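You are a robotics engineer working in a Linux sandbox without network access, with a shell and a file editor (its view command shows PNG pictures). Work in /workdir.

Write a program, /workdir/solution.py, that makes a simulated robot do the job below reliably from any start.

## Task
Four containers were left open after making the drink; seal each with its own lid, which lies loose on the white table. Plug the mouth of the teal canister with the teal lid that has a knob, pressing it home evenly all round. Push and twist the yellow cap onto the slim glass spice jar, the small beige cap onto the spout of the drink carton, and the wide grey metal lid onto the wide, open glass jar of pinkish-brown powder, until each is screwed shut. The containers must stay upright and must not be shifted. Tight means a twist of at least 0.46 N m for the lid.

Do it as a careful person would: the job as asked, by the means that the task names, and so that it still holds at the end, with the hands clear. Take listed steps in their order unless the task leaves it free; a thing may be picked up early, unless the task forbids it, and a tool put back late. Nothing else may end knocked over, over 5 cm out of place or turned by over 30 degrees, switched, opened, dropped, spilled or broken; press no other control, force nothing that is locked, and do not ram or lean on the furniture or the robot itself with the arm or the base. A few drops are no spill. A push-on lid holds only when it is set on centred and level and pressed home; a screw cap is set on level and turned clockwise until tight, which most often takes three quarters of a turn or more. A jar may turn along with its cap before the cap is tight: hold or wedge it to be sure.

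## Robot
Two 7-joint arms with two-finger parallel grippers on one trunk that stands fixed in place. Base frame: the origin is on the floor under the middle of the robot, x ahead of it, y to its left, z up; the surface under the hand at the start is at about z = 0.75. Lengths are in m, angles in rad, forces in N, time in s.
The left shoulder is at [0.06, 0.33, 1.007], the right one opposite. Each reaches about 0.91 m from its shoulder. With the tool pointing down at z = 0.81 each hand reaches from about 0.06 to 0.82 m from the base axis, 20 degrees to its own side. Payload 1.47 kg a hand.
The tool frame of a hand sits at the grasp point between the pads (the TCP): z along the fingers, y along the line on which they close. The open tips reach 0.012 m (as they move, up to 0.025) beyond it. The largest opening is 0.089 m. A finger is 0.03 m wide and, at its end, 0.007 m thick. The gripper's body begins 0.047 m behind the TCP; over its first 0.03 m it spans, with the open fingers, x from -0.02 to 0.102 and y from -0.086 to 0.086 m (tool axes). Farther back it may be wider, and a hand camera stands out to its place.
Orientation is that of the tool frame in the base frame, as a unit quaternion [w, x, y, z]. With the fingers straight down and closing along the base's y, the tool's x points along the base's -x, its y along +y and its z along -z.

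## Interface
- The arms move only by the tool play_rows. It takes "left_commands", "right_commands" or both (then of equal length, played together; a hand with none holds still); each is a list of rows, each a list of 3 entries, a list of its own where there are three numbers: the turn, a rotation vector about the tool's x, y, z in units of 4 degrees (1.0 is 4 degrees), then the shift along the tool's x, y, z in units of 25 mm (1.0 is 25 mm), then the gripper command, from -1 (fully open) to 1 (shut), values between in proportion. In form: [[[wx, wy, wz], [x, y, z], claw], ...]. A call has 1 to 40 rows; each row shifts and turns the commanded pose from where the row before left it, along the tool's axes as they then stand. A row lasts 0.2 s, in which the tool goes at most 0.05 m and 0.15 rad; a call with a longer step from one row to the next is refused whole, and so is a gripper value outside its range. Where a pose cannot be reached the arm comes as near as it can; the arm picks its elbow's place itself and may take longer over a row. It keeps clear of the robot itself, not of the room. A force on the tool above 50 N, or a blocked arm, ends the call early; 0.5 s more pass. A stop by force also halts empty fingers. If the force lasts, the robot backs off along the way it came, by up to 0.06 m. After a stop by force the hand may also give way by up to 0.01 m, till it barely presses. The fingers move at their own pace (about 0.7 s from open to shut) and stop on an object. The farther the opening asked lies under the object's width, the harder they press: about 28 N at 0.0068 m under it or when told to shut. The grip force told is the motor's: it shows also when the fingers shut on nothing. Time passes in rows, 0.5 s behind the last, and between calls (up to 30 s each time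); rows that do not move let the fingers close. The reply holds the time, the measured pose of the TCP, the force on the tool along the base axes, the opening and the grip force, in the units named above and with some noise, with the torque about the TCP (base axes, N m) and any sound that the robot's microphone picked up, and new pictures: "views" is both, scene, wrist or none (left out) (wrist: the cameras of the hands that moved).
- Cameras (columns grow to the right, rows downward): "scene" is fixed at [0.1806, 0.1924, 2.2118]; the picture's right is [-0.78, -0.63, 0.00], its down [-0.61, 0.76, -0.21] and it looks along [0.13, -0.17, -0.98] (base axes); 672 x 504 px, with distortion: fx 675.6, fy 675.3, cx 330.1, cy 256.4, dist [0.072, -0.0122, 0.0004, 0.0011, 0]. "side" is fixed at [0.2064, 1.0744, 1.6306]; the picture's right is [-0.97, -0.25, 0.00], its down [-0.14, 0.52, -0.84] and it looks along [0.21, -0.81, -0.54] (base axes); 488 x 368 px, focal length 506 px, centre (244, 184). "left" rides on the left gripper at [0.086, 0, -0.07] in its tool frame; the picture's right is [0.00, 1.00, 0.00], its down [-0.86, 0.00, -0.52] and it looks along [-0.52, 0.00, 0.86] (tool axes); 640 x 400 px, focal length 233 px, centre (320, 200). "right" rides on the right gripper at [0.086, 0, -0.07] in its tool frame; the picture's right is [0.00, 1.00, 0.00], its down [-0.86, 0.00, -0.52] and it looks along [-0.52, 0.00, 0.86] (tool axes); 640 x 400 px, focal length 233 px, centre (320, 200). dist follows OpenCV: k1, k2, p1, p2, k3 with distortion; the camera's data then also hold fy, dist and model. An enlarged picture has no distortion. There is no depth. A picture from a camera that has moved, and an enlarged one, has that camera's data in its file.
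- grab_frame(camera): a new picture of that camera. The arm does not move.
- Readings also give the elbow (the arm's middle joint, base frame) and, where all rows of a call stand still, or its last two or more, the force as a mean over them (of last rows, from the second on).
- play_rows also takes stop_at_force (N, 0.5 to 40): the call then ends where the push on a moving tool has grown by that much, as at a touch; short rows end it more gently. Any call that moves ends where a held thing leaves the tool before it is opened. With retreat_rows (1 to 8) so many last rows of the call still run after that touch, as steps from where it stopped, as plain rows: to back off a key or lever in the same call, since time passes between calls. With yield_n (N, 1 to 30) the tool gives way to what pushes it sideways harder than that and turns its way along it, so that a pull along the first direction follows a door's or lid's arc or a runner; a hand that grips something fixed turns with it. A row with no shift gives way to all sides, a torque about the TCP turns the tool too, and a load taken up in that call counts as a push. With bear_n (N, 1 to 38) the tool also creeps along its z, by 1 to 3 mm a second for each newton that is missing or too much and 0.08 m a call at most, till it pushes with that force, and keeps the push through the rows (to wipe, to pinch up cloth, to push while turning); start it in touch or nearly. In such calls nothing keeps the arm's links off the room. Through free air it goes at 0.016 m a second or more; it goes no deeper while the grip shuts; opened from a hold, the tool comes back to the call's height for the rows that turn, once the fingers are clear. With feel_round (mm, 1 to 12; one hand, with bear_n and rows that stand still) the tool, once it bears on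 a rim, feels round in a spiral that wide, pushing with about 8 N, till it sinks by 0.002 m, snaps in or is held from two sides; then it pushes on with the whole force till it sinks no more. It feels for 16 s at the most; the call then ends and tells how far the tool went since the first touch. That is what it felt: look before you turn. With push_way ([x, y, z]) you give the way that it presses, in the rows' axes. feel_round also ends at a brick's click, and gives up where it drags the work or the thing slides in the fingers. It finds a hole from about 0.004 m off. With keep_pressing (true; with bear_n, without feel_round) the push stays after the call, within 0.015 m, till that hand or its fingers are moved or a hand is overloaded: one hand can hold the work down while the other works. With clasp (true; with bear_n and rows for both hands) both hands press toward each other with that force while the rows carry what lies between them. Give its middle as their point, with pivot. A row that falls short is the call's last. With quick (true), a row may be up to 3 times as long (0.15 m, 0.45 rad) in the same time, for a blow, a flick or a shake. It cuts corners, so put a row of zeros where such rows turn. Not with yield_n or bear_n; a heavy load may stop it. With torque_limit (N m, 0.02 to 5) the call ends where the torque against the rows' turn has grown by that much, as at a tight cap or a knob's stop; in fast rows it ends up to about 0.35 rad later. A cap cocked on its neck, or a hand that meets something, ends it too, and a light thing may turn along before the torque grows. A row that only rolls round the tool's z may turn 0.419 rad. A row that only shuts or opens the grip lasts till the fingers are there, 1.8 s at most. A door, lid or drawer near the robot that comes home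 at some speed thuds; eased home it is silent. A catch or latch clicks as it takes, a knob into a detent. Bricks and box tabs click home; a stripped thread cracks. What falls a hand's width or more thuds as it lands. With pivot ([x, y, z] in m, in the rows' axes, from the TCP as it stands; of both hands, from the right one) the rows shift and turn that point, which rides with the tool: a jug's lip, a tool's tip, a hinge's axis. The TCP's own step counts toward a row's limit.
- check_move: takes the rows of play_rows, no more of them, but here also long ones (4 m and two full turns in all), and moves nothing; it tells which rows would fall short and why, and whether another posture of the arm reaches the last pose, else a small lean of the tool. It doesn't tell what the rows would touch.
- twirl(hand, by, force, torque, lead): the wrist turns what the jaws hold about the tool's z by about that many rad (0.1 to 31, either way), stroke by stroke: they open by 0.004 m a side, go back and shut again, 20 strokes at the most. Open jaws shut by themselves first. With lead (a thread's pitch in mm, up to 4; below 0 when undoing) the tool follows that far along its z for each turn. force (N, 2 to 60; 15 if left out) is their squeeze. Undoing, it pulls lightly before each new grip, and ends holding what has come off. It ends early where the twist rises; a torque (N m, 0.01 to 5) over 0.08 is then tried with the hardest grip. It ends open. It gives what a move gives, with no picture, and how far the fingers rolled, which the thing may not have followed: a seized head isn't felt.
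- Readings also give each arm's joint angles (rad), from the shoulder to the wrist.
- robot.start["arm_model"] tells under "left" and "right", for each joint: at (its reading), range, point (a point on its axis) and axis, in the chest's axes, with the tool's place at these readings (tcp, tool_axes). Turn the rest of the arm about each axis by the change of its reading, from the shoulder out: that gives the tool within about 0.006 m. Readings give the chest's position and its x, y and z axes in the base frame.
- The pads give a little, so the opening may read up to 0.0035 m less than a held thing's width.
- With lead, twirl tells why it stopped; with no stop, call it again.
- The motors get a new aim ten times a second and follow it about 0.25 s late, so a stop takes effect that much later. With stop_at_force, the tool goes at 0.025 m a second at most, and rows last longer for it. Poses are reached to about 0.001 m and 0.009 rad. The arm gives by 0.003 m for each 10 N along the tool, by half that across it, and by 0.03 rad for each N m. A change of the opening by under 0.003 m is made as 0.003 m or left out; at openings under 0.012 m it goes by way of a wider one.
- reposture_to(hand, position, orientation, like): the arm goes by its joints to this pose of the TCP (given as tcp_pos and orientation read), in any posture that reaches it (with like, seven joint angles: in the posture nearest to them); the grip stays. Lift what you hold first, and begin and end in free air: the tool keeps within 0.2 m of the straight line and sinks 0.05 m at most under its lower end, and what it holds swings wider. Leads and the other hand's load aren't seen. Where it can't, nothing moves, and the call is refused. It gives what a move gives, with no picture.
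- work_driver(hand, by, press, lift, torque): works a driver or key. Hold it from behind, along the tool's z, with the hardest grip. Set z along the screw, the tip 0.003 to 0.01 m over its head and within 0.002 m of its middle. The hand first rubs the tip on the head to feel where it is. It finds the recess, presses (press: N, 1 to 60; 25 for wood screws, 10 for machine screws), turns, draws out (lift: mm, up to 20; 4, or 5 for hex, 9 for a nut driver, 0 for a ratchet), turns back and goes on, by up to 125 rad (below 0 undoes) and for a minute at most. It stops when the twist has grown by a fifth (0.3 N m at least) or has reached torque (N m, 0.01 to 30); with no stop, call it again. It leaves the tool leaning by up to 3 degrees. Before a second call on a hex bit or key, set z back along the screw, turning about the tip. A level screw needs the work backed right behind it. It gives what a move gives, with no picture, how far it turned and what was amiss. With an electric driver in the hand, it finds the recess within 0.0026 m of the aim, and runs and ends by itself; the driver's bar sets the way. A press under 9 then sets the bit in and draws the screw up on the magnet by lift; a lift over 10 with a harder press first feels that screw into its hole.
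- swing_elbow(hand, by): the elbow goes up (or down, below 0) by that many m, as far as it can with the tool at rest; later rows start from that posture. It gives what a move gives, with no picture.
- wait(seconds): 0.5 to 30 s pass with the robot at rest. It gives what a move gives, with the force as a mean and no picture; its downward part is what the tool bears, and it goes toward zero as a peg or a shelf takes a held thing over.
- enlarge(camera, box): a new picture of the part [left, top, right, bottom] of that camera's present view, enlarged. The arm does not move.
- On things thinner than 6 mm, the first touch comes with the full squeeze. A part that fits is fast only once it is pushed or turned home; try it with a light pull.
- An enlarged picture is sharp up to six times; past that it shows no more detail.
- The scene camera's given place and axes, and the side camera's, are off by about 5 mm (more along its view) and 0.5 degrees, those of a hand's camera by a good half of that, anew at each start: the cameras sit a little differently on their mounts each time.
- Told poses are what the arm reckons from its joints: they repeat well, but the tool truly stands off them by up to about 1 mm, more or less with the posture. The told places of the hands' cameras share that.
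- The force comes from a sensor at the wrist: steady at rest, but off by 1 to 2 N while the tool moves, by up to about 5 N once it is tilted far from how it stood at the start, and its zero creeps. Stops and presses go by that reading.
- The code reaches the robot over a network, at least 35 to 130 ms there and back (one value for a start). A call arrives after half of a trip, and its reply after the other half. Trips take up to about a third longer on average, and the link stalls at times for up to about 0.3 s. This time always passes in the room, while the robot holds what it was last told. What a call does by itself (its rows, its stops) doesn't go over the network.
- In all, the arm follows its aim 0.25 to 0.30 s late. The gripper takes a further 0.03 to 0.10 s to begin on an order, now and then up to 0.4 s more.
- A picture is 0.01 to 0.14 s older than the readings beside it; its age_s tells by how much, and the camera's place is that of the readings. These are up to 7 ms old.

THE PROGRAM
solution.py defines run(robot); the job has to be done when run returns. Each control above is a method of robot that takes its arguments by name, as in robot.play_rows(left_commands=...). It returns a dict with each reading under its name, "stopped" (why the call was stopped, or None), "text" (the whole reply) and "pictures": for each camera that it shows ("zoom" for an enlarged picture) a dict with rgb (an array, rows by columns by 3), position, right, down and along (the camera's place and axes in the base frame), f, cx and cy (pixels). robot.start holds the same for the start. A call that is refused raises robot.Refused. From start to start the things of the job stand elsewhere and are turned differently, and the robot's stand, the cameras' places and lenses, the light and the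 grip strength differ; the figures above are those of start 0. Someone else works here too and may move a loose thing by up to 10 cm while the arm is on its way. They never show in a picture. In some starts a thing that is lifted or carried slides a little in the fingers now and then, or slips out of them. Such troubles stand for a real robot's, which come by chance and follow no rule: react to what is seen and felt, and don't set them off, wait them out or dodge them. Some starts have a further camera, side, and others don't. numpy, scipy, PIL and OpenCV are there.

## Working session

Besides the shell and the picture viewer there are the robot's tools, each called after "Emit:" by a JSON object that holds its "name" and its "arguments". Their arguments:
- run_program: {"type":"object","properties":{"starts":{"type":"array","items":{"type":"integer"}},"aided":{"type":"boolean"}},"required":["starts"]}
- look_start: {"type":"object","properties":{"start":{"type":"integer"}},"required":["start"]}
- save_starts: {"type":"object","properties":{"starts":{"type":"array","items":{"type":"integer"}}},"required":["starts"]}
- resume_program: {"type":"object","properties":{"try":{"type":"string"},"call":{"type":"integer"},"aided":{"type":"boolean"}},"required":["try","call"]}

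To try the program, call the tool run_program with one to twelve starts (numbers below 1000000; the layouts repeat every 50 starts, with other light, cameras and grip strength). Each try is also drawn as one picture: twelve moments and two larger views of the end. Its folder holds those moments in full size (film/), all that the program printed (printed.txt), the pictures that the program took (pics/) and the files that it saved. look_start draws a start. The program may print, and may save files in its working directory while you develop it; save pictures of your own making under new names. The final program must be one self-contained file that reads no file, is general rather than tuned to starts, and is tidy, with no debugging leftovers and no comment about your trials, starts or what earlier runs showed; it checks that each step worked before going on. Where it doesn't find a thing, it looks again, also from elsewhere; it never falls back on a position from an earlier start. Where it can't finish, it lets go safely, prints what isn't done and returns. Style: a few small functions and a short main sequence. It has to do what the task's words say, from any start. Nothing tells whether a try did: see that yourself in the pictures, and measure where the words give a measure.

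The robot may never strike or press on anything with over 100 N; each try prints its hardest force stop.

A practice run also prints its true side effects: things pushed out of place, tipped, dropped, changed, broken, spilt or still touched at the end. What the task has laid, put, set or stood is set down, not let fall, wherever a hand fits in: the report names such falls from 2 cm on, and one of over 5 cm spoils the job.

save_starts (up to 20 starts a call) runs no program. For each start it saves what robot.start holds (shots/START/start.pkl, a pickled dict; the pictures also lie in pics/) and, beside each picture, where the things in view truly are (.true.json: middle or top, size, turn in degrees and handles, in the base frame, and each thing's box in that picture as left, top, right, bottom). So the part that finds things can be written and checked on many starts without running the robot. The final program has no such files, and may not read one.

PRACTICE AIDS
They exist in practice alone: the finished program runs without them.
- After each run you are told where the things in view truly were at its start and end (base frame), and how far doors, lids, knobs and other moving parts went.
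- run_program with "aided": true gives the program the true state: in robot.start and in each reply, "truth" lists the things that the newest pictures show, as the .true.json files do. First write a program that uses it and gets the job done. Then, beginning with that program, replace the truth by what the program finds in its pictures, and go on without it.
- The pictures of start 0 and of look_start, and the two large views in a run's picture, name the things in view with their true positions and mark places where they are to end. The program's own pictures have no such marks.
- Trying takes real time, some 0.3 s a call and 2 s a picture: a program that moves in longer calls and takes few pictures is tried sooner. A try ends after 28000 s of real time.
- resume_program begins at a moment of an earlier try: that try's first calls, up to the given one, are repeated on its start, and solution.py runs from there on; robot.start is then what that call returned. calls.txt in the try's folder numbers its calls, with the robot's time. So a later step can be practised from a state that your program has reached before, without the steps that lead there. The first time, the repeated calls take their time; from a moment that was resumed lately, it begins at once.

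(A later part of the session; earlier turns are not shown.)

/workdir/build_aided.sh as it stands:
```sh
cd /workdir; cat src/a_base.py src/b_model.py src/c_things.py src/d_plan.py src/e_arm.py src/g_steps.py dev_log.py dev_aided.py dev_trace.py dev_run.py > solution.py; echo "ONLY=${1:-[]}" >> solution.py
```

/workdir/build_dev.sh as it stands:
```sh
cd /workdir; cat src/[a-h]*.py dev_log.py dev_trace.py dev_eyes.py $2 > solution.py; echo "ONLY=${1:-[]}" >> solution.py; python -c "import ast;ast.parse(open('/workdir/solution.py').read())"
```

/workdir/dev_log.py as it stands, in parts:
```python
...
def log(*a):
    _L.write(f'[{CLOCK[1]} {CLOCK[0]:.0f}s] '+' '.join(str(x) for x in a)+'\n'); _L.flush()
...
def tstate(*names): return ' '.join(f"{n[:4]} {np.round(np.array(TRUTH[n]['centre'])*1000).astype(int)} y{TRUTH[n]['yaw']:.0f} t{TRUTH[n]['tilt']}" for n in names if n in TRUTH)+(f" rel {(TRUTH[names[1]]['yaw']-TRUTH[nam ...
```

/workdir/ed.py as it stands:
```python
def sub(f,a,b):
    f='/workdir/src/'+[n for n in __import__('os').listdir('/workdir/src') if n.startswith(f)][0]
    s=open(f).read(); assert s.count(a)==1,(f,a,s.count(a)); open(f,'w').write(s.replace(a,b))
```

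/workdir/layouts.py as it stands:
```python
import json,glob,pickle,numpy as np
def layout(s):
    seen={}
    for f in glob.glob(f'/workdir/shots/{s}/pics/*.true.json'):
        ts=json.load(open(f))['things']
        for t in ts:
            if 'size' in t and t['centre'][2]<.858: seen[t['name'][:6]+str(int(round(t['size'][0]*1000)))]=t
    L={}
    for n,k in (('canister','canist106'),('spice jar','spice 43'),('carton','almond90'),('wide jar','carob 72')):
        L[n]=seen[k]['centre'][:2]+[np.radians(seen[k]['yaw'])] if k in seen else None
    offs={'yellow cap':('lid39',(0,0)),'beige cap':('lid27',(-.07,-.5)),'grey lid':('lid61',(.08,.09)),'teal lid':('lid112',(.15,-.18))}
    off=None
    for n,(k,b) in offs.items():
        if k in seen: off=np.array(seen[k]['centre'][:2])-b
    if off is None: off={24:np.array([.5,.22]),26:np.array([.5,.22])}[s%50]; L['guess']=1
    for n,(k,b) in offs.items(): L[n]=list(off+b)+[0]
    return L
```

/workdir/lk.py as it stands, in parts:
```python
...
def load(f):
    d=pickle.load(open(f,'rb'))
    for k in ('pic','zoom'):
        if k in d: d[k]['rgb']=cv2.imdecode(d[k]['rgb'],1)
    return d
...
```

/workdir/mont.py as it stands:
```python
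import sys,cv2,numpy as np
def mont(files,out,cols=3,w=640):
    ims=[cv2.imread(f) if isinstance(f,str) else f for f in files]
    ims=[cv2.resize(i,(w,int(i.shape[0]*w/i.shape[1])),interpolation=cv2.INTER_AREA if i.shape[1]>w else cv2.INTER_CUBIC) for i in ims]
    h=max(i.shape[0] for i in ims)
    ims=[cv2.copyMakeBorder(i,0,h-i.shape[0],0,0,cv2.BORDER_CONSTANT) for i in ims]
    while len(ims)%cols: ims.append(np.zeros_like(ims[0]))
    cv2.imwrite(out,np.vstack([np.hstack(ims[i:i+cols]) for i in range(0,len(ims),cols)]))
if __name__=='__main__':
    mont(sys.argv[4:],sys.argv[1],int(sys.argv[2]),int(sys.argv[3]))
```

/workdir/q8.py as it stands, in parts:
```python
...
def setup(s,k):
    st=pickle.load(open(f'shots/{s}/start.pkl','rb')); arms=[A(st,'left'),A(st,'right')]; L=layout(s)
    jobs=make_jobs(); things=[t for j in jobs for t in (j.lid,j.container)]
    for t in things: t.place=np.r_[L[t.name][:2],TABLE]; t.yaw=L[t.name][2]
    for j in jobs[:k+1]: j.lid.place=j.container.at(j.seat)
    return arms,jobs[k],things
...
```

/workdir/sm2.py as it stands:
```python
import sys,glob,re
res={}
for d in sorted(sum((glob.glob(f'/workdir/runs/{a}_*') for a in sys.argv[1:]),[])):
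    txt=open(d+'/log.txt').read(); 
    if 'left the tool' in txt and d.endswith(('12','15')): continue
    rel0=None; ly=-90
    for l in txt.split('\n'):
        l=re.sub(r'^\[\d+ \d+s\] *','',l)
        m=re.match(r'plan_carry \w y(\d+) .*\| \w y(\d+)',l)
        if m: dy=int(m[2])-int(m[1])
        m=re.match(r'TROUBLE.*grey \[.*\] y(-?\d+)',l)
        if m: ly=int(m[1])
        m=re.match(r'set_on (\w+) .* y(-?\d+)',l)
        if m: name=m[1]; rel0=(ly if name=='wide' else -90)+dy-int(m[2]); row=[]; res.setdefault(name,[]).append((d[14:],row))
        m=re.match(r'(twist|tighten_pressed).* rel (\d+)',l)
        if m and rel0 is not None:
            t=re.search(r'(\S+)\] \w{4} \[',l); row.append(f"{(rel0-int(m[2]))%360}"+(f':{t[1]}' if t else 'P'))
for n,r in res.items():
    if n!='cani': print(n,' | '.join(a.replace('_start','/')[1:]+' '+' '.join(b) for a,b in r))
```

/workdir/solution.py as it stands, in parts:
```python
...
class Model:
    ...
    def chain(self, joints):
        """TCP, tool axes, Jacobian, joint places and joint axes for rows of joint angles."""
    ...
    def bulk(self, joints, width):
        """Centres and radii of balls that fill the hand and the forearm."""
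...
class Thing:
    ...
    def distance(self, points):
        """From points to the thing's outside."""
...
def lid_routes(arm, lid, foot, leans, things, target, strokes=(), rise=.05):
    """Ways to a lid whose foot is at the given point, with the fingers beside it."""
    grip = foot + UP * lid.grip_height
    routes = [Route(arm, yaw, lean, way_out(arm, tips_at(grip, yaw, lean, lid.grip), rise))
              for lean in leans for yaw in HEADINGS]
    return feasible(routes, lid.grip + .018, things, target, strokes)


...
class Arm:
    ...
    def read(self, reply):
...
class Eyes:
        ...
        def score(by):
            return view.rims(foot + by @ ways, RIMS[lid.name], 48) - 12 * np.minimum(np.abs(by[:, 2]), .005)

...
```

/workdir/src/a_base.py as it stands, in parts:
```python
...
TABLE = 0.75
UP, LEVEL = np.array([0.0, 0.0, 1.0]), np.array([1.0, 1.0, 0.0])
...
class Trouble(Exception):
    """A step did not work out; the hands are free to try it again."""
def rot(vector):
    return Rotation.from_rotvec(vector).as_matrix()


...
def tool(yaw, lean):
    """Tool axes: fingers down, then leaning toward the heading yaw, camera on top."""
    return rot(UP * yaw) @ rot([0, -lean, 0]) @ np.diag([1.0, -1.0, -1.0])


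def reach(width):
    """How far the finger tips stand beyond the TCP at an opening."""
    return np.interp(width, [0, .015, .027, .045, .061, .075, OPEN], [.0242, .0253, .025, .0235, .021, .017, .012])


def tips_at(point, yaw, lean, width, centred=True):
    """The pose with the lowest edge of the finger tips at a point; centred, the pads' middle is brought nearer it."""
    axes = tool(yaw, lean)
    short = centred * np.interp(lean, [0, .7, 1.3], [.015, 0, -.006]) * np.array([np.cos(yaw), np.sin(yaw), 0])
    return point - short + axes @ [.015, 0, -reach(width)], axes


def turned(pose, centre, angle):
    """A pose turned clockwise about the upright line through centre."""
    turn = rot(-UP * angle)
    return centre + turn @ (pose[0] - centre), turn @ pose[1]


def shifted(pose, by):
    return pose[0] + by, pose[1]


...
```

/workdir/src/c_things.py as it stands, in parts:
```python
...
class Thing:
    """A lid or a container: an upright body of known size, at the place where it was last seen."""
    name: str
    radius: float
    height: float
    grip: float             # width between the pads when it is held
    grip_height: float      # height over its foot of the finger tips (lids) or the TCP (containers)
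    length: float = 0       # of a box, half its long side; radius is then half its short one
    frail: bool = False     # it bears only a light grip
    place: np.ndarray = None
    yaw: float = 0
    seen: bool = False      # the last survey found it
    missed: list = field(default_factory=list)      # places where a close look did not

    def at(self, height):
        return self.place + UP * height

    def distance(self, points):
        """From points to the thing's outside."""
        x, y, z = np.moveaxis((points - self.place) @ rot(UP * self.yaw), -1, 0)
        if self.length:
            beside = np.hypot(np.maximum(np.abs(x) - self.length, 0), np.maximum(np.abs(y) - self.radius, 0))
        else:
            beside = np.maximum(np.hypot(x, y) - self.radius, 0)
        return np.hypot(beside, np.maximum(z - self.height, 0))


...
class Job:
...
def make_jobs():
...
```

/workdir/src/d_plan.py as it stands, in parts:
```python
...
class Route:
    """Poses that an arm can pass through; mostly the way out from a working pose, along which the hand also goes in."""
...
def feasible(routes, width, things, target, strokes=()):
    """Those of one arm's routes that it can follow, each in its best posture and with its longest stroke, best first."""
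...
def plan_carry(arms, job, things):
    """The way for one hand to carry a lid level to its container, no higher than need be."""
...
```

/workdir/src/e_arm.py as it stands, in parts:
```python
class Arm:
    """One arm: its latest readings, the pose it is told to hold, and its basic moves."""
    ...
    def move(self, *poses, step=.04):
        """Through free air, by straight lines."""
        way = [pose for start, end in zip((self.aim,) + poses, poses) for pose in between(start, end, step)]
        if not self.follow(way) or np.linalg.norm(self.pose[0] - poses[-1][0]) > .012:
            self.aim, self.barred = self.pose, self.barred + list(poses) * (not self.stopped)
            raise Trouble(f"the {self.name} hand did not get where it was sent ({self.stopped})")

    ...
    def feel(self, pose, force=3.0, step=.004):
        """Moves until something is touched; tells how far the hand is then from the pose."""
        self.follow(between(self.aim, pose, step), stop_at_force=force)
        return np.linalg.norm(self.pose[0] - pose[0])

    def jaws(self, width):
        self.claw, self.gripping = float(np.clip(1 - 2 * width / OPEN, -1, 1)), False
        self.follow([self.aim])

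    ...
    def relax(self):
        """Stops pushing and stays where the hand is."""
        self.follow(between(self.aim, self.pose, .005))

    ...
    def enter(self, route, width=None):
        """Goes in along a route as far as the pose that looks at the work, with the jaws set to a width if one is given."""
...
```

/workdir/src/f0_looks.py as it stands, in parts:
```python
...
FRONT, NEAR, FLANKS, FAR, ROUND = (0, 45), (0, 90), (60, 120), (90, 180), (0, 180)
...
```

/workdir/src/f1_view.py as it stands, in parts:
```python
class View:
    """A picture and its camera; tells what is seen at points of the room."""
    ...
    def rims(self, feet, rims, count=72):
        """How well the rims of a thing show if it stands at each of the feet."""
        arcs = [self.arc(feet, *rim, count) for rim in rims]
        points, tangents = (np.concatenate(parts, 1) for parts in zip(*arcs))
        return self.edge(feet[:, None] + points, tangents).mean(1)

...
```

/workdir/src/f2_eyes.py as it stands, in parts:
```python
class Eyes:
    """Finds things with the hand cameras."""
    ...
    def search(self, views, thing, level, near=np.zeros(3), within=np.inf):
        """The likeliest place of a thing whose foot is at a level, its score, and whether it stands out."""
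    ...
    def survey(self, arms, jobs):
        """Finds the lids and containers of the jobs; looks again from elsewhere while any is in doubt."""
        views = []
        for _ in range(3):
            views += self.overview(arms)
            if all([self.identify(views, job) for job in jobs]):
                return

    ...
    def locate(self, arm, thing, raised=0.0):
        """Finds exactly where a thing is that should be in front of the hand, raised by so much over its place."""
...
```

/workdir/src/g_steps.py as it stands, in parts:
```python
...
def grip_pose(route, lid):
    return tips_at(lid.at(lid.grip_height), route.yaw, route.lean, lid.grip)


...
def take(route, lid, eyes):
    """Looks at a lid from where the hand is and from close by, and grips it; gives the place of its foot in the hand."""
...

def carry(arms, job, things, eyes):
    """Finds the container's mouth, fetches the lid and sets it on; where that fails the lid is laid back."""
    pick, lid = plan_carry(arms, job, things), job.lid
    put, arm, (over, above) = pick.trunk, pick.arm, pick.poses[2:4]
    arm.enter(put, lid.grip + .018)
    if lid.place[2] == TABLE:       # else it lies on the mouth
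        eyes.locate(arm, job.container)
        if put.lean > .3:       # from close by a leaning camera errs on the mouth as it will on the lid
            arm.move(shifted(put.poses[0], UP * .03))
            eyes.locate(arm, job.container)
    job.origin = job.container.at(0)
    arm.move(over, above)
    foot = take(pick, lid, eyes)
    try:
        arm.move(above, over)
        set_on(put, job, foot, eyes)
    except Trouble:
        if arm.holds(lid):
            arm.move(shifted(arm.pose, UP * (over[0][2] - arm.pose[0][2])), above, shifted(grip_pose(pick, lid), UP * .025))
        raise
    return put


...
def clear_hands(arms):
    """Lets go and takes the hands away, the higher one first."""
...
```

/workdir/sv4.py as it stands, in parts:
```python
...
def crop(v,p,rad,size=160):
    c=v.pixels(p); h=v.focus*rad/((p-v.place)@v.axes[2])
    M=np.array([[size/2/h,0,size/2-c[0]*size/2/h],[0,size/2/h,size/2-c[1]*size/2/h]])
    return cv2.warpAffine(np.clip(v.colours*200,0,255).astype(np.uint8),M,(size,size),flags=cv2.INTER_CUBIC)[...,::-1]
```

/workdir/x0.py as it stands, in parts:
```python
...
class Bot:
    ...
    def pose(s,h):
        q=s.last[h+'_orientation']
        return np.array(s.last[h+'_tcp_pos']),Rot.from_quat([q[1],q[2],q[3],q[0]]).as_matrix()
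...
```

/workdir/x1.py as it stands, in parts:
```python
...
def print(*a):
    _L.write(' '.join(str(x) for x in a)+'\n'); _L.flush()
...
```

```bash
cd /workdir; python sm2.py 058; cat runs/058_start76/calls.txt | sed -n 138,145p | cut -c1-200; ls runs/058_start76 runs/058_start76/film | head -40
```

```text
spic 58/1 243:0.07 256:0.56 | 58/16 244:0.05 256:0.51 | 58/20 243:0.04 257:0.58 | 58/26 243:0.05 258:0.56 | 58/70 242:0.05 255:0.55 | 58/76 238:0.04 239:0.0 247P | 58/79 242:0.04 259:0.68
cart 58/1 141:0.19 155:0.54 | 58/16 255:-0.02 283:0.56 | 58/20 253:0.15 270:0.69 | 58/26 257:0.17 271:0.61 | 58/29 107:0.14 124:0.55 | 58/70 248:0.13 268:0.67 | 58/76 266:0.24 280:0.5 | 58/79 100:0.18 119:0.55
wide 58/1 244:0.05 257P | 58/16 215:0.06 229P | 58/20 132:0.15 142P | 58/26 243:0.09 257P | 58/29 217:-0.07 232P | 58/70 118:0.07 144P | 58/76 217:0.12 230P | 58/79 231:0.04 257P
138 217.6 s play_rows
139 217.7 s enlarge
140 219.4 s play_rows
141 220.3 s play_rows
142 222.1 s play_rows
143 223.0 s play_rows
144 226.4 s play_rows
145 228.9 s reposture_to
runs/058_start76:
calls.txt
film
film.png
log.txt
pics
printed.txt
solution.py

runs/058_start76/film:
00_0s.png
01_49s.png
02_84s.png
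03_109s.png
04_157s.png
05_222s.png
06_308s.png
07_425s.png
08_587s.png
09_687s.png
10_804s.png
11_897s.png
```

```bash
cd /workdir; sed -i 's/y(\\d+) \.\*\\| \\w y(\\d+)/y(-?\\d+) .*\\| \\w y(-?\\d+)/' sm2.py; python sm2.py 058
```

```text
spic 58/1 243:0.07 256:0.56 | 58/16 244:0.05 256:0.51 | 58/20 243:0.04 257:0.58 | 58/26 243:0.05 258:0.56 | 58/70 242:0.05 255:0.55 | 58/76 238:0.04 239:0.0 247P | 58/79 242:0.04 259:0.68
cart 58/1 256:0.19 270:0.54 | 58/16 255:-0.02 283:0.56 | 58/20 253:0.15 270:0.69 | 58/26 257:0.17 271:0.61 | 58/29 250:0.14 267:0.55 | 58/70 248:0.13 268:0.67 | 58/76 266:0.24 280:0.5 | 58/79 243:0.18 262:0.55
wide 58/1 244:0.05 257P | 58/16 244:0.06 258P | 58/20 247:0.15 257P | 58/26 243:0.09 257P | 58/29 246:-0.07 261P | 58/70 233:0.07 259P | 58/76 245:0.12 258P | 58/79 231:0.04 257P
```

View /workdir/runs/058_start76/film/05_222s.png

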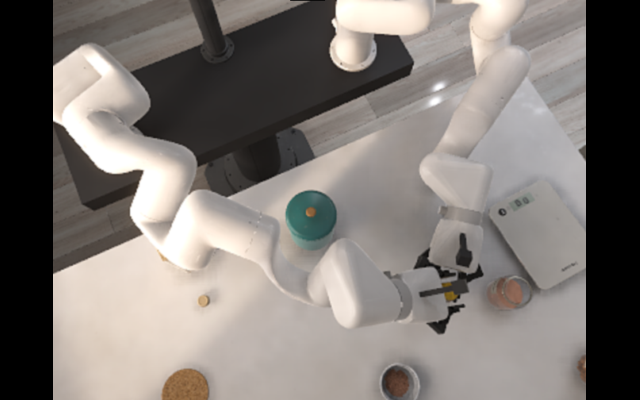

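```bash
cd /workdir; cat > r2.py <<'E'
exec(open('q8.py').read().split('def rooms')[0])
np.set_printoptions(precision=3,suppress=True,linewidth=200)
arms,job,things=setup(26,1); a=arms[1]; m=a.model
R=[r for r in lid_routes(a,job.lid,job.lid.place,(.95,),things,[job.container,job.lid],(.2,))]
for r in R:
    print(round(np.degrees(r.yaw)),r.score.round(2),r.joints[1],r.joints[-1])
r=[r for r in R if round(np.degrees(r.yaw))==75][0]
tcp,ax,_,P,A_=m.chain(r.joints[1:2]); print(P[0]); print(A_[0])
c,rad=m.bulk(r.joints[1:2],.057); print([(t.name,(t.distance(c[0])-rad).min().round(3),(t.distance(c[0])-rad).argmin()) for t in things[1::2]], things[5].place)
E
python r2.py; cat > d1.py <<'E'
def run(robot):
    s=robot.start
    print({k:v for k,v in s.items() if k.startswith('right') and k!='pictures'})
    for c in ('side','scene'):
        try: robot.grab_frame(camera=c)
        except robot.Refused as e: print(e)
E
cat d1.py > solution.py
```

```text
75 -0.15 [ 0.334  1.323  0.671  0.738  0.212  0.536 -1.149] [-0.82   0.273  1.386  1.887  0.706  0.627 -1.307]
75 -0.16 [ 0.368  1.302  0.574  0.731  0.349  0.55  -1.201] [-0.607  0.152  1.107  1.868  0.887  0.713 -1.409]
70 -0.31 [ 0.311  1.272  0.674  0.875  0.168  0.39  -1.051] [-0.882  0.315  1.505  1.94   0.587  0.486 -1.157]
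[[ 0.06  -0.33   1.007]
 [ 0.06  -0.33   1.007]
 [ 0.328 -0.237  1.079]
 [ 0.327 -0.203  1.039]
 [ 0.603  0.007  0.982]
 [ 0.603  0.007  0.982]
 [ 0.695  0.082  0.951]]
[[ 0.     0.     1.   ]
 [-0.327  0.945  0.   ]
 [ 0.916  0.317  0.245]
 [-0.4    0.69   0.603]
 [ 0.663  0.672 -0.33 ]
 [-0.258  0.619  0.742]
 [ 0.211  0.786 -0.582]]
[('canister', np.float64(0.056), np.int64(21)), ('spice jar', np.float64(0.017), np.int64(0)), ('carton', np.float64(0.014), np.int64(18)), ('wide jar', np.float64(0.116), np.int64(6))] [ 0.389 -0.264  0.75 ]
```

Emit:
{"name": "resume_program", "arguments": {"try": "058_start76", "call": 142, "aided": true}}

```text
start 76: the program ran to its end; ended at 222 s after 2 calls; force stops 0; side effects: almond carton is still touched; cinnamon is still touched; picture: runs/059_start76/film.png
truly, at the start (base frame, m): canister middle [0.463, 0.017, 0.817], turned -55.0 degrees; spice jar middle [0.729, 0.208, 0.8], turned -137.0 degrees; almond drink carton middle [0.389, -0.264, 0.851], turned 6.0 degrees; carob jar middle [0.786, 0.343, 0.801], turned -66.0 degrees; lid middle [0.579, 0.22, 0.759], turned -90.0 degrees; lid middle [0.509, -0.28, 0.755], turned -90.0 degrees
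truly, at the end (base frame, m): canister middle [0.463, 0.017, 0.817], turned -55.0 degrees; spice jar middle [0.727, 0.211, 0.8], turned -151.0 degrees; almond drink carton middle [0.389, -0.264, 0.851], turned 6.0 degrees; carob jar middle [0.786, 0.343, 0.801], turned -66.0 degrees; lid middle [0.727, 0.211, 0.845], turned -12.0 degrees; lid middle [0.659, 0.31, 0.757], turned -90.0 degrees; small dish middle [0.854, 0.04, 0.763], turned -90.0 degrees; kitchen scale tare button middle [0.622, 0.441, 0.769], slid to -0.0 (shut 0.0, open 0.002); kitchen scale middle [0.705, 0.5, 0.759], turned -87.0 degrees; syrup bottle flip lid middle [1.025, 0.12, 0.921], turned to -0.0 degrees (shut 0.0, open 150.0); syrup bottle middle [1.025, 0.12, 0.833], turned -96.0 degrees; lid middle [0.463, 0.017, 0.894], turned -91.0 degrees; almonds jar middle [1.0, 0.43, 0.806], turned -82.0 degrees; lid middle [1.0, 0.43, 0.859], turned -82.0 degrees; painted mug middle [0.929, -0.098, 0.801], turned -90.0 degrees; mug middle [0.935, 0.585, 0.797], turned 60.0 degrees
truly, parts that move: syrup bottle flip lid turns from 0 (shut) to 150 (open) degrees: -0 at the start, -0 to -0 on the way, -0 at the end; kitchen scale tare button slides from 0 (shut) to 2 (open) mm: -0 at the start, -0 to -0 on the way, -0 at the end
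{'right_tcp_pos': [0.7261, 0.2021, 0.8737], 'right_orientation': [-0.28, 0.706, 0.54, 0.363], 'right_wrist_force': [0.1, -0.7, 0.2], 'right_ft_torque': [-0.01, -0.05, 0.01], 'right_gripper_width': 0.0568, 'right_grip_force': 0.0, 'right_joint angles': [0.337, 1.309, 0.667, 0.738, 0.213, 0.545, -1.134], 'right_elbow': [0.3269, -0.2019, 1.043], "right joints allow a turn about the tool's z of": [4.363, -2.094]}
```

```bash
cd /workdir; ls runs/058_start29/pics | grep -v json | sed -n 1,60p | tr '\n' ' '; grep -l "left the tool" runs/0[45]*/log.txt | tr '\n' ' '
```

```text
000_left.png 000_right.png 000_scene.png 000_side.png 003_zoom.png 005_left.png 007_left.png 012_zoom.png 013_right.png 016_right.png 021_left.png 023_left.png 028_right.png 030_right.png 037_zoom.png 040_zoom.png 042_zoom.png 051_zoom.png 082_zoom.png 109_zoom.png 1113_left.png 1115_left.png 1119_right.png 111_zoom.png 1121_right.png 1126_zoom.png 1128_zoom.png 1130_zoom.png 1139_zoom.png 113_zoom.png 1154_zoom.png 115_zoom.png 1163_zoom.png 1174_zoom.png 1185_zoom.png 1186_zoom.png 1193_zoom.png 1202_zoom.png 1204_zoom.png 1227_zoom.png 1229_zoom.png 1231_zoom.png 1233_zoom.png 1241_zoom.png 1259_zoom.png 1270_zoom.png 1281_zoom.png 1292_zoom.png 1304_zoom.png 130_left.png 1314_zoom.png 1326_zoom.png 132_left.png 1336_zoom.png 137_right.png 139_right.png 144_left.png 146_left.png 150_right.png 153_right.png runs/040_start12/log.txt runs/040_start29/log.txt runs/041_start2/log.txt runs/048_start10/log.txt runs/048_start12/log.txt runs/048_start15/log.txt runs/048_start29/log.txt runs/050_start28/log.txt runs/052_start62/log.txt runs/054_start119/log.txt runs/054_start129/log.txt runs/054_start132/log.txt runs/058_start29/log.txt 
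```

```bash
cd /workdir; for f in $(grep -l "left the tool" runs/04[189]*/log.txt runs/05*/log.txt); do echo $f; grep -A1 "left the tool" $f | grep TROUBLE | cut -c1-110; done; cd runs/058_start29/pics; ls | grep zoom.png | sort -n | sed -n 7,18p | tr '\n' ' '; cd /workdir; P=runs/058_start29/pics; L=$(ls $P | grep zoom.png | sort -n | sed -n '10,11p;14,17p' | sed "s#^#$P/#"); python mont.py v/inv.png 6 220 $L
```

```text
runs/041_start2/log.txt
[349 483s] TROUBLE beige cap False the right hand did not get where it was sent (stopped in row 5 (right hand)
[467 664s] TROUBLE grey lid False the left hand did not get where it was sent (stopped in row 6 (left hand): t
runs/048_start10/log.txt
[826 1010s] TROUBLE grey lid False the left arm was stopped on its way (stopped (left hand): the held thing le
runs/048_start12/log.txt
[26 45s] TROUBLE teal lid False the left hand did not get where it was sent (stopped in row 11 (left hand): th
runs/048_start15/log.txt
[316 375s] TROUBLE yellow cap False the left arm was stopped on its way (stopped (left hand): the held thing l
[827 974s] TROUBLE yellow cap False the left hand did not get where it was sent (stopped in row 4 (left hand):
runs/048_start29/log.txt
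[326 520s] TROUBLE grey lid False the left hand did not get where it was sent (stopped in row 6 (left hand): t
[361 577s] TROUBLE grey lid False the left hand did not get where it was sent (stopped in row 13 (left hand): 
runs/050_start28/log.txt
[273 405s] TROUBLE grey lid False the left hand did not get where it was sent (stopped in row 5 (left hand): t
[305 453s] TROUBLE grey lid False the left hand did not get where it was sent (stopped in row 4 (left hand): t
runs/052_start62/log.txt
[327 467s] TROUBLE grey lid False the left hand did not get where it was sent (stopped in row 4 (left hand): t
runs/054_start119/log.txt
[293 425s] TROUBLE grey lid False the left hand did not get where it was sent (stopped in row 8 (left hand): t
runs/054_start129/log.txt
[741 1095s] TROUBLE grey lid False the left hand did not get where it was sent (stopped in row 1 (left hand): 
runs/054_start132/log.txt
[278 447s] TROUBLE grey lid False the left hand did not get where it was sent (stopped in row 5 (left hand): t
runs/058_start29/log.txt
[104 164s] TROUBLE yellow cap False the left hand did not get where it was sent (stopped in row 8 (left hand):
[861 1128s] TROUBLE yellow cap False the left hand did not get where it was sent (stopped in row 10 (left hand
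[1048 1374s] TROUBLE yellow cap False the left hand did not get where it was sent (stopped in row 10 (left han
082_zoom.png 109_zoom.png 111_zoom.png 113_zoom.png 115_zoom.png 159_zoom.png 161_zoom.png 163_zoom.png 166_zoom.png 174_zoom.png 206_zoom.png 355_zoom.png 
```

View /workdir/v/inv.png

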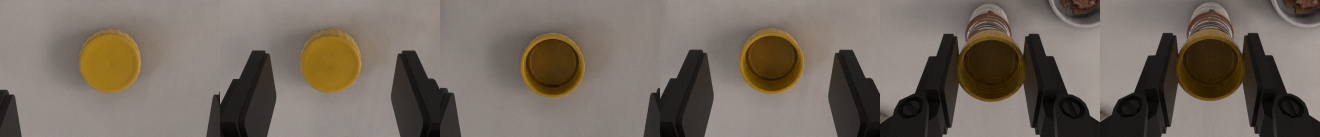

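```bash
cd /workdir; python - <<'E'
from ed import sub
sub('b',"""        forearm = [elbow + (wrist - elbow) * part for part in (0, .25, .5)]
        forearm += [elbow + (wrist - elbow) * part + side * across for part in (.78, 1) for side in (-1, 1)]
        return np.concatenate([hand, np.stack(forearm, 1)], 1), np.r_[self.HAND[:, 3], .08, .075, .06, [.048] * 4]
""","""        forearm = [elbow + (wrist - elbow) * part for part in (0, .25, .5)]
        forearm += [elbow + side * .065 * joint_axes[:, 3] for side in (-1, 1)]
        forearm += [elbow + (wrist - elbow) * part + side * across for part in (.78, 1) for side in (-1, 1)]
        return np.concatenate([hand, np.stack(forearm, 1)], 1), np.r_[self.HAND[:, 3], .08, .075, [.06] * 3, [.048] * 4]
""")
sub('a',"""    axes = tool(yaw, lean)
    short = centred * np.interp(lean, [0, .7, 1.3], [.015, 0, -.006]) * np.array([np.cos(yaw), np.sin(yaw), 0])
    return point - short + axes @ [.015, 0, -reach(width)], axes
""","""    axes, side = tool(yaw, lean), np.copysign(1, lean)
    short = centred * np.interp(abs(lean), [0, .7, 1.3], [.015, 0, -.006]) * np.array([np.cos(yaw), np.sin(yaw), 0])
    return point - side * short + axes @ [side * .015, 0, -reach(width)], axes
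""")
sub('d',"""def press_routes(""",'''def plan_flip(arms, lid, things):
    """The way for one hand to swing through a quarter turn about a lid on the table."""
    found, grip, lean = [], lid.at(lid.grip_height), 1.15
    for arm in arms:
        routes = [Route(arm, end.yaw, lean - np.pi / 2, end.poses[:0:-1] + [tips_at(grip, end.yaw, lean - np.pi / 2, lid.grip)],
                        score=end.score, trunk=end) for end in lid_routes(arm, lid, lid.place, [lean], things, [lid])]
        found += routes and feasible(routes, lid.grip + .018, things, [lid])
    if not found:
        raise Trouble(f"no arm has room to turn the {lid.name} over")
    return max(found, key=lambda route: route.score)


def press_routes(''')
E
cat > r3.py <<'E'
exec(open('q8.py').read().split('def rooms')[0])
rng=np.random.default_rng(0); tot={}
for s in range(int(sys.argv[1]),35,4):
  row=[]
  for k in (1,2,3):
    arms,job,things=setup(s,k); L=layout(s); home=np.r_[L[job.lid.name][:2],TABLE]
    for f in (0,.4,.7):
        p=home+(job.container.place-home)*f+np.r_[rng.normal(0,.02,2),0]
        job.lid.place=p
        if min(t.distance(p+UP*.01) for t in things if t is not job.lid)<job.lid.radius: row.append('.'); continue
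        try: r=plan_flip(arms,job.lid,things); row.append('Y')
        except Trouble: row.append('n')
    row.append(' ')
  print(s,''.join(row),end='| ',flush=True)
E
(python r3.py 0 > o1.txt &); python r3.py 1 > o2.txt; sleep 10; cat o1.txt; echo; cat o2.txt; python - <<'E'
from layouts import *
import numpy as np
print([np.round(layout(s)['teal lid'][:2],2).tolist() for s in range(0,35,3)])
E
```

```text
0 YYn YYn YYn | 4 Ynn n.. YYn | 8 nnn Yn. YYn | 12 YYn YYn Ynn | 16 Yn. .n. Y.n | 20 nn. nn. n.. | 24 nn. n.. YYn | 28 n.. Yn. YYn | 32 YYn nn. YY. | 
1 Yn. Yn. Yn. | 5 Ynn Yn. YYn | 9 Y.. Yn. nn. | 13 nn. Ynn nn. | 17 YYn nnn Ynn | 21 n.. n.n n.. | 25 Ynn Y.. YYn | 29 YYn Ynn Ynn | 33 Ynn Yn. Yn. | [[0.56, 0.04], [0.65, 0.07], [0.63, 0.04], [0.79, -0.01], [0.7, 0.08], [0.73, 0.04], [0.69, 0.04], [0.66, 0.04], [0.65, 0.04], [0.7, 0.03], [0.62, 0.09], [0.75, 0.04]]
```

```bash
cd /workdir; python - <<'E'
import json,glob,numpy as np
seen={}
for s in range(35):
    for f in glob.glob(f'shots/{s}/pics/*.true.json')+glob.glob(f'runs/058_start{s}/pics/*.true.json'):
        T=json.load(open(f)); T=T['things'] if isinstance(T,dict) and 'things' in T else T
        for t in T:
            if not isinstance(t,dict) or 'size' not in t: continue
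            c=t.get('centre') or t.get('top'); n=t['name']
            if n in('lid','canister','spice jar','almond drink carton','carob jar'): continue
            r=max(t['size'][:2])/2
            if c[0]-r<.72 and abs(c[1])-r<.40: seen.setdefault(n,{})[s]=(round(c[0],2),round(c[1],2),round(r,2),round(t['size'][2],2))
for n,v in seen.items(): print(n,len(v),sorted(v.values(),key=lambda x:x[0]+abs(x[1]))[:5])
E
```

```text
kitchen scale 1 [(0.6, 0.3, 0.11, 0.02)]
coaster 1 [(0.56, -0.34, 0.05, 0.01)]
```

```bash
cd /workdir; python - <<'E'
from ed import sub
sub('a','''def turned(pose, centre, angle):
    """A pose turned clockwise about the upright line through centre."""
    turn = rot(-UP * angle)''','''def turned(pose, centre, angle, axis=-UP):
    """A pose turned about a line through centre; without an axis, clockwise as seen from above."""
    turn = rot(axis * angle)''')
s=open('src/d_plan.py').read(); a=s.index('def plan_flip'); b=s.index('def press_routes')
s=s[:a]+'''def plan_flip(arms, lid, things):
    """The nearest free spot where one hand can swing through a quarter turn about a lid, and its route."""
    others, forth, back = [thing for thing in things if thing is not lid], 1.15, 1.15 - np.pi / 2
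    spots = [np.array([x, y, TABLE]) for x in np.arange(.38, .63, .06) for y in np.arange(-.3, .31, .06)]
    for spot, arm in product(sorted(spots, key=lambda spot: np.linalg.norm(spot - lid.place)), arms):
        if min(thing.distance(spot) for thing in others) > lid.radius + .03:
            grip = spot + UP * lid.grip_height
            routes = [Route(arm, end.yaw, back, end.poses[:0:-1] + [tips_at(grip, end.yaw, back, lid.grip)], trunk=end)
                      for end in lid_routes(arm, lid, spot, [forth], others, [])]
            for route in routes and feasible(routes, lid.grip + .018, others, []):
                return spot, route
    raise Trouble(f"no arm has room to turn the {lid.name} over")


'''+s[b:]
open('src/d_plan.py','w').write(s)
sub('g','''def carry(arms, job, things, eyes):''','''def set_down(arm, lid, pose):
    """Lowers a held lid to a pose, or as far as it goes, and lets go with the fingers still close beside it."""
    arm.move(shifted(pose, UP * .02))
    arm.feel(shifted(pose, UP * -.003), step=.002)
    arm.relax()
    arm.jaws(lid.grip + .008)


def move_lid(arms, lid, spot, things, eyes):
    """Carries a lid low over the table to another spot."""
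    pick = plan_carry(arms, Job(lid, replace(lid, place=spot), 0, False), things)
    arm, (over, above) = pick.arm, pick.poses[2:4]
    arm.enter(pick.trunk, lid.grip + .018)
    arm.move(over, above)
    take(pick, lid, eyes)
    arm.move(above, over)
    set_down(arm, lid, pick.trunk.poses[0])
    lid.place = spot
    clear_hands(arms)


def turn_over(arms, lid, things, eyes):
    """Stands a lid that lies upside down on its edge, takes it anew and lays it down the right way up."""
    spot, route = plan_flip(arms, lid, things)
    move_lid(arms, lid, spot, things, eyes)
    arm, lid.upside_down = route.arm, False
    arm.enter(route.trunk, lid.grip + .018)
    arm.move(route.trunk.poses[1])
    eyes.locate(arm, lid)
    back, forth, rise = grip_pose(route, lid), grip_pose(route.trunk, lid), UP * (lid.radius - lid.height / 2)

    def on_edge(pose, way):
        return shifted(turned(pose, lid.at(lid.height / 2), way * np.pi / 2, pose[1][:, 1]), rise)

    for pick, put in ((back, on_edge(back, 1)), (on_edge(forth, -1), forth)):
        arm.move(shifted(arm.pose, UP * .012), shifted(pick, UP * .015))
        arm.feel(pick, step=.002)
        arm.grip(lid)
        arm.move(shifted(arm.pose, rise + UP * .012), shifted(put, rise + UP * .012))
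        set_down(arm, lid, put)
    clear_hands(arms)


def carry(arms, job, things, eyes):''')
sub('c',"    seen: bool = False ","    upside_down: bool = False\n    seen: bool = False ")
E
cat > r3.py <<'E'
exec(open('q8.py').read().split('def rooms')[0])
rng=np.random.default_rng(0); tot={}
print(turned((np.zeros(3),tool(.3,-.42)),np.zeros(3),np.pi/2,tool(.3,0)[:,1])[1].round(2).tolist(),tool(.3,1.15).round(2).tolist())
for s in range(int(sys.argv[1]),35,8):
  row=[]
  for k in (1,2,3):
    arms,job,things=setup(s,k); L=layout(s); home=np.r_[L[job.lid.name][:2],TABLE]
    p=home+(job.container.place-home)*.5; job.lid.place=p; t0=time.time()
    if min(t.distance(p+UP*.01) for t in things if t is not job.lid)<job.lid.radius: row.append('.'); continue
    try: sp,r=plan_flip(arms,job.lid,things); row.append(f'{np.linalg.norm(sp-p):.2f}{r.arm.name[0]}({time.time()-t0:.0f}s)')
    except Trouble: row.append('n')
  print(s,' '.join(row),end='| ',flush=True)
E
(python r3.py 0 > o1.txt &); python r3.py 4 > o2.txt; sleep 10; cat o1.txt; echo; tail -1 o2.txt
```

```text
[[0.39, 0.3, 0.87], [0.12, -0.96, 0.27], [0.91, -0.0, -0.41]] [[0.39, 0.3, 0.87], [0.12, -0.96, 0.27], [0.91, 0.0, -0.41]]
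0 0.03l(0s) 0.08l(0s) 0.03l(0s)| 8 . 0.03r(0s) 0.23l(1s)| 16 0.06l(0s) . .| 24 0.07l(0s) . 0.10l(0s)| 32 0.03l(0s) 0.11r(1s) 0.09l(0s)| 
4 0.07l(1s) 0.14r(0s) 0.07l(0s)| 12 0.03l(0s) 0.05r(0s) 0.15l(0s)| 20 . . .| 28 . 0.07r(1s) 0.12l(0s)| 
```

```bash
cd /workdir; cat > dev_flip.py <<'E'
SAMPLES=[]
_vi=View.__init__
def _init(s,p,o=0.0,b=1.2): _vi(s,p,o,b); View.last=(p,o,b)
View.__init__=_init
_loc=Eyes.locate
def loc(s,arm,t,*a):
    try: _loc(s,arm,t,*a)
    finally:
        SAMPLES.append((t.name,t.place.copy(),View.last,TRUTH.get(t.name))); pickle.dump(SAMPLES,open('samples.pkl','wb'))
Eyes.locate=loc
_sd=set_down
def set_down(arm,lid,pose):
    _sd(arm,lid,pose); arm.robot.grab_frame(camera=arm.name); log('set_down',f'{(arm.pose[0][2]-pose[0][2])*1000:.1f}',tstate(lid.name))
def _run(robot):
    arms, jobs = [Arm(robot, "left"), Arm(robot, "right")], make_jobs()
    eyes=Eyes(robot,arms); things=[t for j in jobs for t in (j.lid,j.container)]
    eyes.survey(arms,jobs)
    for rep in range(2):
        for job in jobs[1:]:
            try: turn_over(arms,job.lid,things,eyes); log('FLIPPED',tstate(job.lid.name))
            except Trouble as e: log('TROUBLE',e); clear_hands(arms)
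        eyes.survey(arms,jobs)
E
sh build_dev.sh "[]" dev_flip.py
```

```text
(no output)
```

Emit:
{"name": "run_program", "arguments": {"starts": [0,4,8,24], "aided": true}}

```text
start 0: the program ran to its end; ended at 504 s after 300 calls; force stops 0; side effects: none; picture: runs/060_start0/film.png
truly, at the start (base frame, m): canister middle [0.563, -0.198, 0.817], turned -97.0 degrees; spice jar middle [0.28, 0.123, 0.8], turned 157.0 degrees; almond drink carton middle [0.264, -0.053, 0.851], turned -117.0 degrees; carob jar middle [0.785, 0.1, 0.801], turned -1.0 degrees; lid middle [0.345, -0.28, 0.755], turned -90.0 degrees; lid middle [0.415, 0.22, 0.759], turned -90.0 degrees
truly, at the end (base frame, m): canister middle [0.563, -0.198, 0.817], turned -97.0 degrees; spice jar middle [0.28, 0.123, 0.8], turned 157.0 degrees; almond drink carton middle [0.264, -0.053, 0.851], turned -117.0 degrees; carob jar middle [0.785, 0.1, 0.801], turned -1.0 degrees
truly, parts that move: syrup bottle flip lid turns from 0 (shut) to 150 (open) degrees: -0 at the start, -0 to -0 on the way, -0 at the end; kitchen scale tare button slides from 0 (shut) to 2 (open) mm: -0 at the start, -0 to -0 on the way, -0 at the end

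start 4: the program ran to its end; ended at 437 s after 261 calls; force stops 0; side effects: none; picture: runs/060_start4/film.png
truly, at the start (base frame, m): canister middle [0.276, -0.153, 0.817], turned 52.0 degrees; spice jar middle [0.546, -0.009, 0.8], turned -5.0 degrees; almond drink carton middle [0.267, -0.412, 0.851], turned -62.0 degrees; carob jar middle [0.842, 0.022, 0.801], turned -77.0 degrees; lid middle [0.45, 0.063, 0.759], turned -90.0 degrees; lid middle [0.53, 0.153, 0.757], turned -90.0 degrees; kitchen scale tare button middle [0.522, 0.241, 0.769], slid to -0.0 (shut 0.0, open 0.002); lid middle [0.6, -0.117, 0.772], turned -90.0 degrees; kitchen scale middle [0.605, 0.3, 0.759], turned -87.0 degrees
truly, at the end (base frame, m): canister middle [0.276, -0.153, 0.817], turned 52.0 degrees; spice jar middle [0.546, -0.009, 0.8], turned -5.0 degrees; almond drink carton middle [0.267, -0.412, 0.851], turned -62.0 degrees; carob jar middle [0.842, 0.022, 0.801], turned -77.0 degrees
truly, parts that move: kitchen scale tare button slides from 0 (shut) to 2 (open) mm: -0 at the start, -0 to -0 on the way, -0 at the end; syrup bottle flip lid turns from 0 (shut) to 150 (open) degrees: -0 at the start, -0 to -0 on the way, -0 at the end

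start 8: the program ran to its end; ended at 535 s after 316 calls; force stops 0; side effects: none; picture: runs/060_start8/film.png
truly, at the start (base frame, m): canister middle [0.413, 0.032, 0.817], turned -13.0 degrees; spice jar middle [0.573, 0.207, 0.8], turned 53.0 degrees; almond drink carton middle [0.616, -0.164, 0.851], turned 68.0 degrees; carob jar middle [0.874, 0.236, 0.801], turned 38.0 degrees; lid middle [0.434, -0.28, 0.755], turned -90.0 degrees; lid middle [0.504, 0.22, 0.759], turned -90.0 degrees
truly, at the end (base frame, m): canister middle [0.413, 0.032, 0.817], turned -13.0 degrees; spice jar middle [0.573, 0.207, 0.8], turned 53.0 degrees; almond drink carton middle [0.616, -0.164, 0.851], turned 68.0 degrees; carob jar middle [0.874, 0.236, 0.801], turned 38.0 degrees
truly, parts that move: kitchen scale tare button slides from 0 (shut) to 2 (open) mm: -0 at the start, -0 to -0 on the way, -0 at the end

start 24: the program ran to its end; ended at 507 s after 313 calls; force stops 0; side effects: none; picture: runs/060_start24/film.png
truly, at the start (base frame, m): canister middle [0.476, 0.016, 0.817], turned -23.0 degrees; spice jar middle [0.408, 0.165, 0.8], turned -40.0 degrees; almond drink carton middle [0.403, -0.245, 0.851], turned -69.0 degrees; carob jar middle [0.849, 0.196, 0.801], turned -95.0 degrees
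truly, at the end (base frame, m): canister middle [0.476, 0.016, 0.817], turned -23.0 degrees; spice jar middle [0.408, 0.165, 0.8], turned -40.0 degrees; almond drink carton middle [0.403, -0.245, 0.851], turned -69.0 degrees; carob jar middle [0.849, 0.196, 0.801], turned -95.0 degrees
truly, parts that move: kitchen scale tare button slides from 0 (shut) to 2 (open) mm: -0 at the start, -0 to -0 on the way, -0 at the end
```

```bash
cd /workdir; for s in 0 4 8 24; do echo "== $s"; grep -E "set_down|FLIPPED|TROUBLE|FAILED|Trace|Error|search (yellow|beige|grey)|TEXT" runs/060_start$s/log.txt | sed -E 's/^\[[0-9]+ [0-9]+s\] *//; s/set_down //; s/search //; s/ y-?[0-9]+ / /; s/\[[ 0-9-]+ ([0-9]+)\] t/z\1 t/; s/ (cap|lid)//' | grep -v FLIPPED | cut -c1-90 | tr '\n' '|'; echo; done
```

```text
== 0
yellow 0.54 True [-1.  1.]|beige 0.49 True [0. 0.]|grey 0.37 True [ 0. -8.]|-0.5 yell z759 t0|3.1 yell z769 t90|1.1 yell z759 t180|-0.3 beig z755 t0|7.9 beig z755 t180|TROUBLE the beige is not between the fingers|-0.3 grey z757 t0|5.4 grey z781 t90|5.4 grey z763 t177|yellow 0.50 True [-2. -1.]|beige 0.57 True [-1.  1.]|grey 0.45 True [ 2. -6.]|-0.3 yell z759 t180|4.2 yell z759 t180|-0.1 yell z759 t180|-0.7 beig z755 t180|8.2 beig z769 t90|TROUBLE the beige is not between the fingers|-0.1 grey z758 t180|1.4 grey z758 t179|TROUBLE the grey is not between the fingers|yellow 0.55 True [0. 1.]|beige 0.61 True [ 1. -1.]|grey 0.46 True [1. 3.]|
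== 4
yellow 0.54 True [3. 2.]|beige 0.40 True [1. 4.]|grey 0.43 True [1. 2.]|-0.5 yell z759 t0|3.4 yell z770 t90|0.8 yell z759 t180|-0.8 beig z755 t0|8.0 beig z755 t180|TROUBLE the beige is not between the fingers|16.3 grey z757 t0|TROUBLE the grey is not between the fingers|yellow 0.59 True [ 3. -0.]|beige 0.57 True [-1. -0.]|grey 0.34 True [ 1. -1.]|-0.8 yell z759 t180|2.6 yell z770 t90|3.5 yell z759 t0|-0.5 beig z755 t180|8.3 beig z769 t90|TROUBLE the beige is not between the fingers|TROUBLE the hand met something on its way down to the grey|yellow 0.51 True [1. 2.]|beige 0.53 True [-1. -2.]|grey 0.41 True [ 1. -1.]|
== 8
yellow 0.49 True [-3. -2.]|beige 0.47 True [1. 0.]|grey 0.34 True [ 1. -5.]|0.0 yell z759 t0|3.4 yell z770 t90|0.2 yell z759 t180|0.3 beig z755 t0|8.0 beig z755 t180|TROUBLE the beige is not between the fingers|-0.6 grey z757 t0|2.8 grey z761 t175|TROUBLE the grey is not between the fingers|yellow 0.50 True [-1.  0.]|beige 0.51 True [-4. -0.]|grey 0.50 True [-2. -5.]|0.1 yell z759 t180|4.3 yell z770 t90|-1.4 yell z759 t0|-0.3 beig z755 t180|8.0 beig z763 t89|5.8 beig z755 t0|0.0 grey z757 t180|2.6 grey z781 t90|0.5 grey z757 t0|yellow 0.50 True [-2.  1.]|beige 0.43 True [ 3. -1.]|grey 0.35 True [-2. -2.]|yellow 0.53 True [-2.  1.]|beige 0.48 True [ 3. -1.]|grey 0.40 True [-2. -5.]|
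== 24
yellow 0.51 True [ 0. -2.]|beige 0.48 True [ 1. -0.]|grey 0.34 True [ 1. -5.]|0.1 yell z759 t0|3.6 yell z770 t90|1.4 yell z759 t180|0.2 beig z755 t0|8.8 beig z764 t90|1.7 beig z756 t180|0.1 grey z757 t0|2.9 grey z780 t118|TROUBLE the grey is not between the fingers|yellow 0.45 True [ 0. -1.]|beige 0.49 True [-1. -1.]|grey 0.43 True [ 2. -4.]|0.5 yell z759 t180|3.2 yell z770 t90|4.2 yell z759 t0|-1.1 beig z755 t180|8.8 beig z763 t90|7.0 beig z755 t0|-0.8 grey z757 t180|0.9 grey z780 t90|1.4 grey z757 t0|yellow 0.44 True [-2. -1.]|beige 0.38 True [ 3. -0.]|grey 0.37 True [ 2. -3.]|
```

```bash
cd /workdir; python - <<'E'
import glob,re,json
from PIL import Image
out=[]
for s in (0,4):
    fs=sorted([f for f in glob.glob(f'runs/060_start{s}/pics/*.png') if re.search(r'(left|right)\.png',f)],key=lambda f:int(f.split('/')[-1].split('_')[0]))
    sel=[]
    for f in fs:
        j=json.load(open(f[:-4]+'.json'))
        if j['position'][2]<.92: sel.append(f)
    print(len(sel))
    sel=sel[-7:] if s==0 else sel[-5:]
    out+=[Image.open(f).crop((250,90,390,230)).resize((220,220)) for f in sel if 1]
W=Image.new('RGB',(220*6,220*2))
for i,im in enumerate(out[:12]): W.paste(im,(220*(i%6),220*(i//6)))
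W.save('v/flip.png')
E
```

```text
15
11
```

View /workdir/v/flip.png

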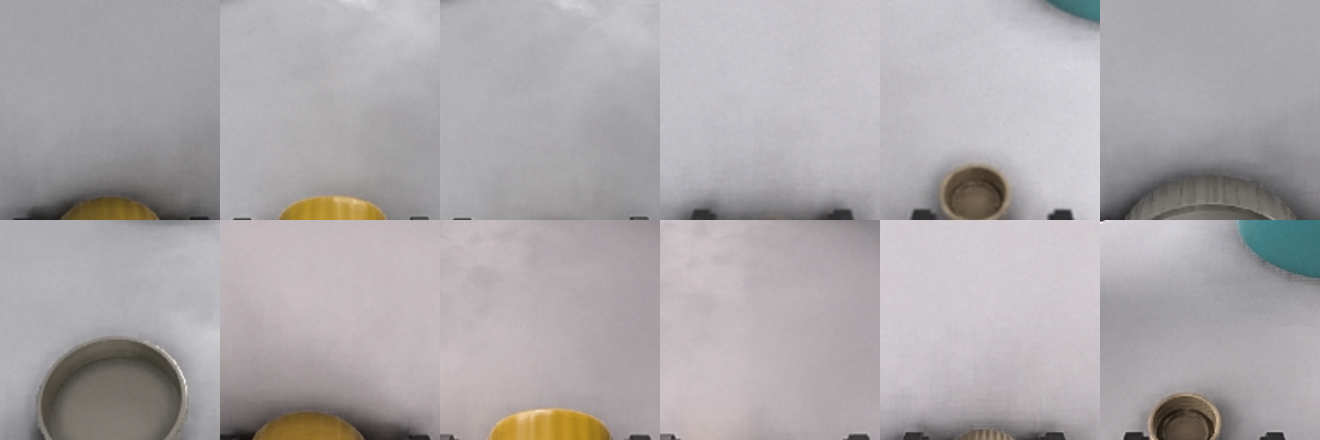

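```bash
cd /workdir; cat > r4.py <<'E'
import pickle,glob
exec(''.join(open(f'src/{n}.py').read() for n in ('a_base','c_things','f0_looks','f1_view')))
np.set_printoptions(precision=2,suppress=True,linewidth=200)
S=[x for f in sorted(glob.glob('runs/060_*/samples.pkl')) for x in pickle.load(open(f,'rb'))]
for j in make_jobs()[1:]:
    lid=j.lid; X=[(View(*v),p,t['tilt']>90) for n,p,v,t in S if n==lid.name and abs(t['centre'][2]-.75-lid.height/2)<.003]
    inv=np.array([x[2] for x in X]); res=[]
    sh=np.array(list(product([-.001,-.0005,0,.0005,.001],[-.001,-.0005,0,.0005,.001],[0])))
    for wall in np.arange(.001,.0056,.0005):
        for h,part in [(lid.height,ROUND),(lid.height,NEAR)]+[(z,FAR) for z in (.001,.002,.003,.004,.006)]:
            sc=np.array([v.rims(p+sh,[(lid.radius-wall,h,part)]).max() for v,p,_ in X])
            res.append((sc[inv].min()-sc[~inv].max(),wall,h,part,sc[inv].min(),sc[inv].mean(),sc[~inv].max(),sc[~inv].mean()))
    print(lid.name,inv.sum(),(~inv).sum())
    for r in sorted(res,key=lambda r:-r[0])[:4]: print('  ',round(r[1],4),r[2],r[3],np.array(r[4:]))
E
python r4.py
```

```text
yellow cap 12 12
   0.0045 0.001 (90, 180) [0.35 0.42 0.03 0.02]
   0.0045 0.002 (90, 180) [0.35 0.44 0.03 0.02]
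   0.004 0.001 (90, 180) [0.34 0.42 0.04 0.02]
   0.005 0.003 (90, 180) [0.32 0.41 0.03 0.02]
beige cap 12 12
   0.004 0.002 (90, 180) [0.4  0.45 0.19 0.11]
   0.0055 0.004 (90, 180) [0.34 0.38 0.15 0.07]
   0.001 0.011 (0, 90) [0.57 0.62 0.38 0.32]
   0.0045 0.003 (90, 180) [0.37 0.47 0.2  0.11]
grey lid 7 14
   0.0025 0.015 (0, 180) [0.45 0.49 0.37 0.29]
   0.004 0.003 (90, 180) [0.11 0.18 0.03 0.02]
   0.0045 0.004 (90, 180) [0.1  0.17 0.03 0.02]
   0.0035 0.002 (90, 180) [0.1  0.18 0.03 0.02]
```

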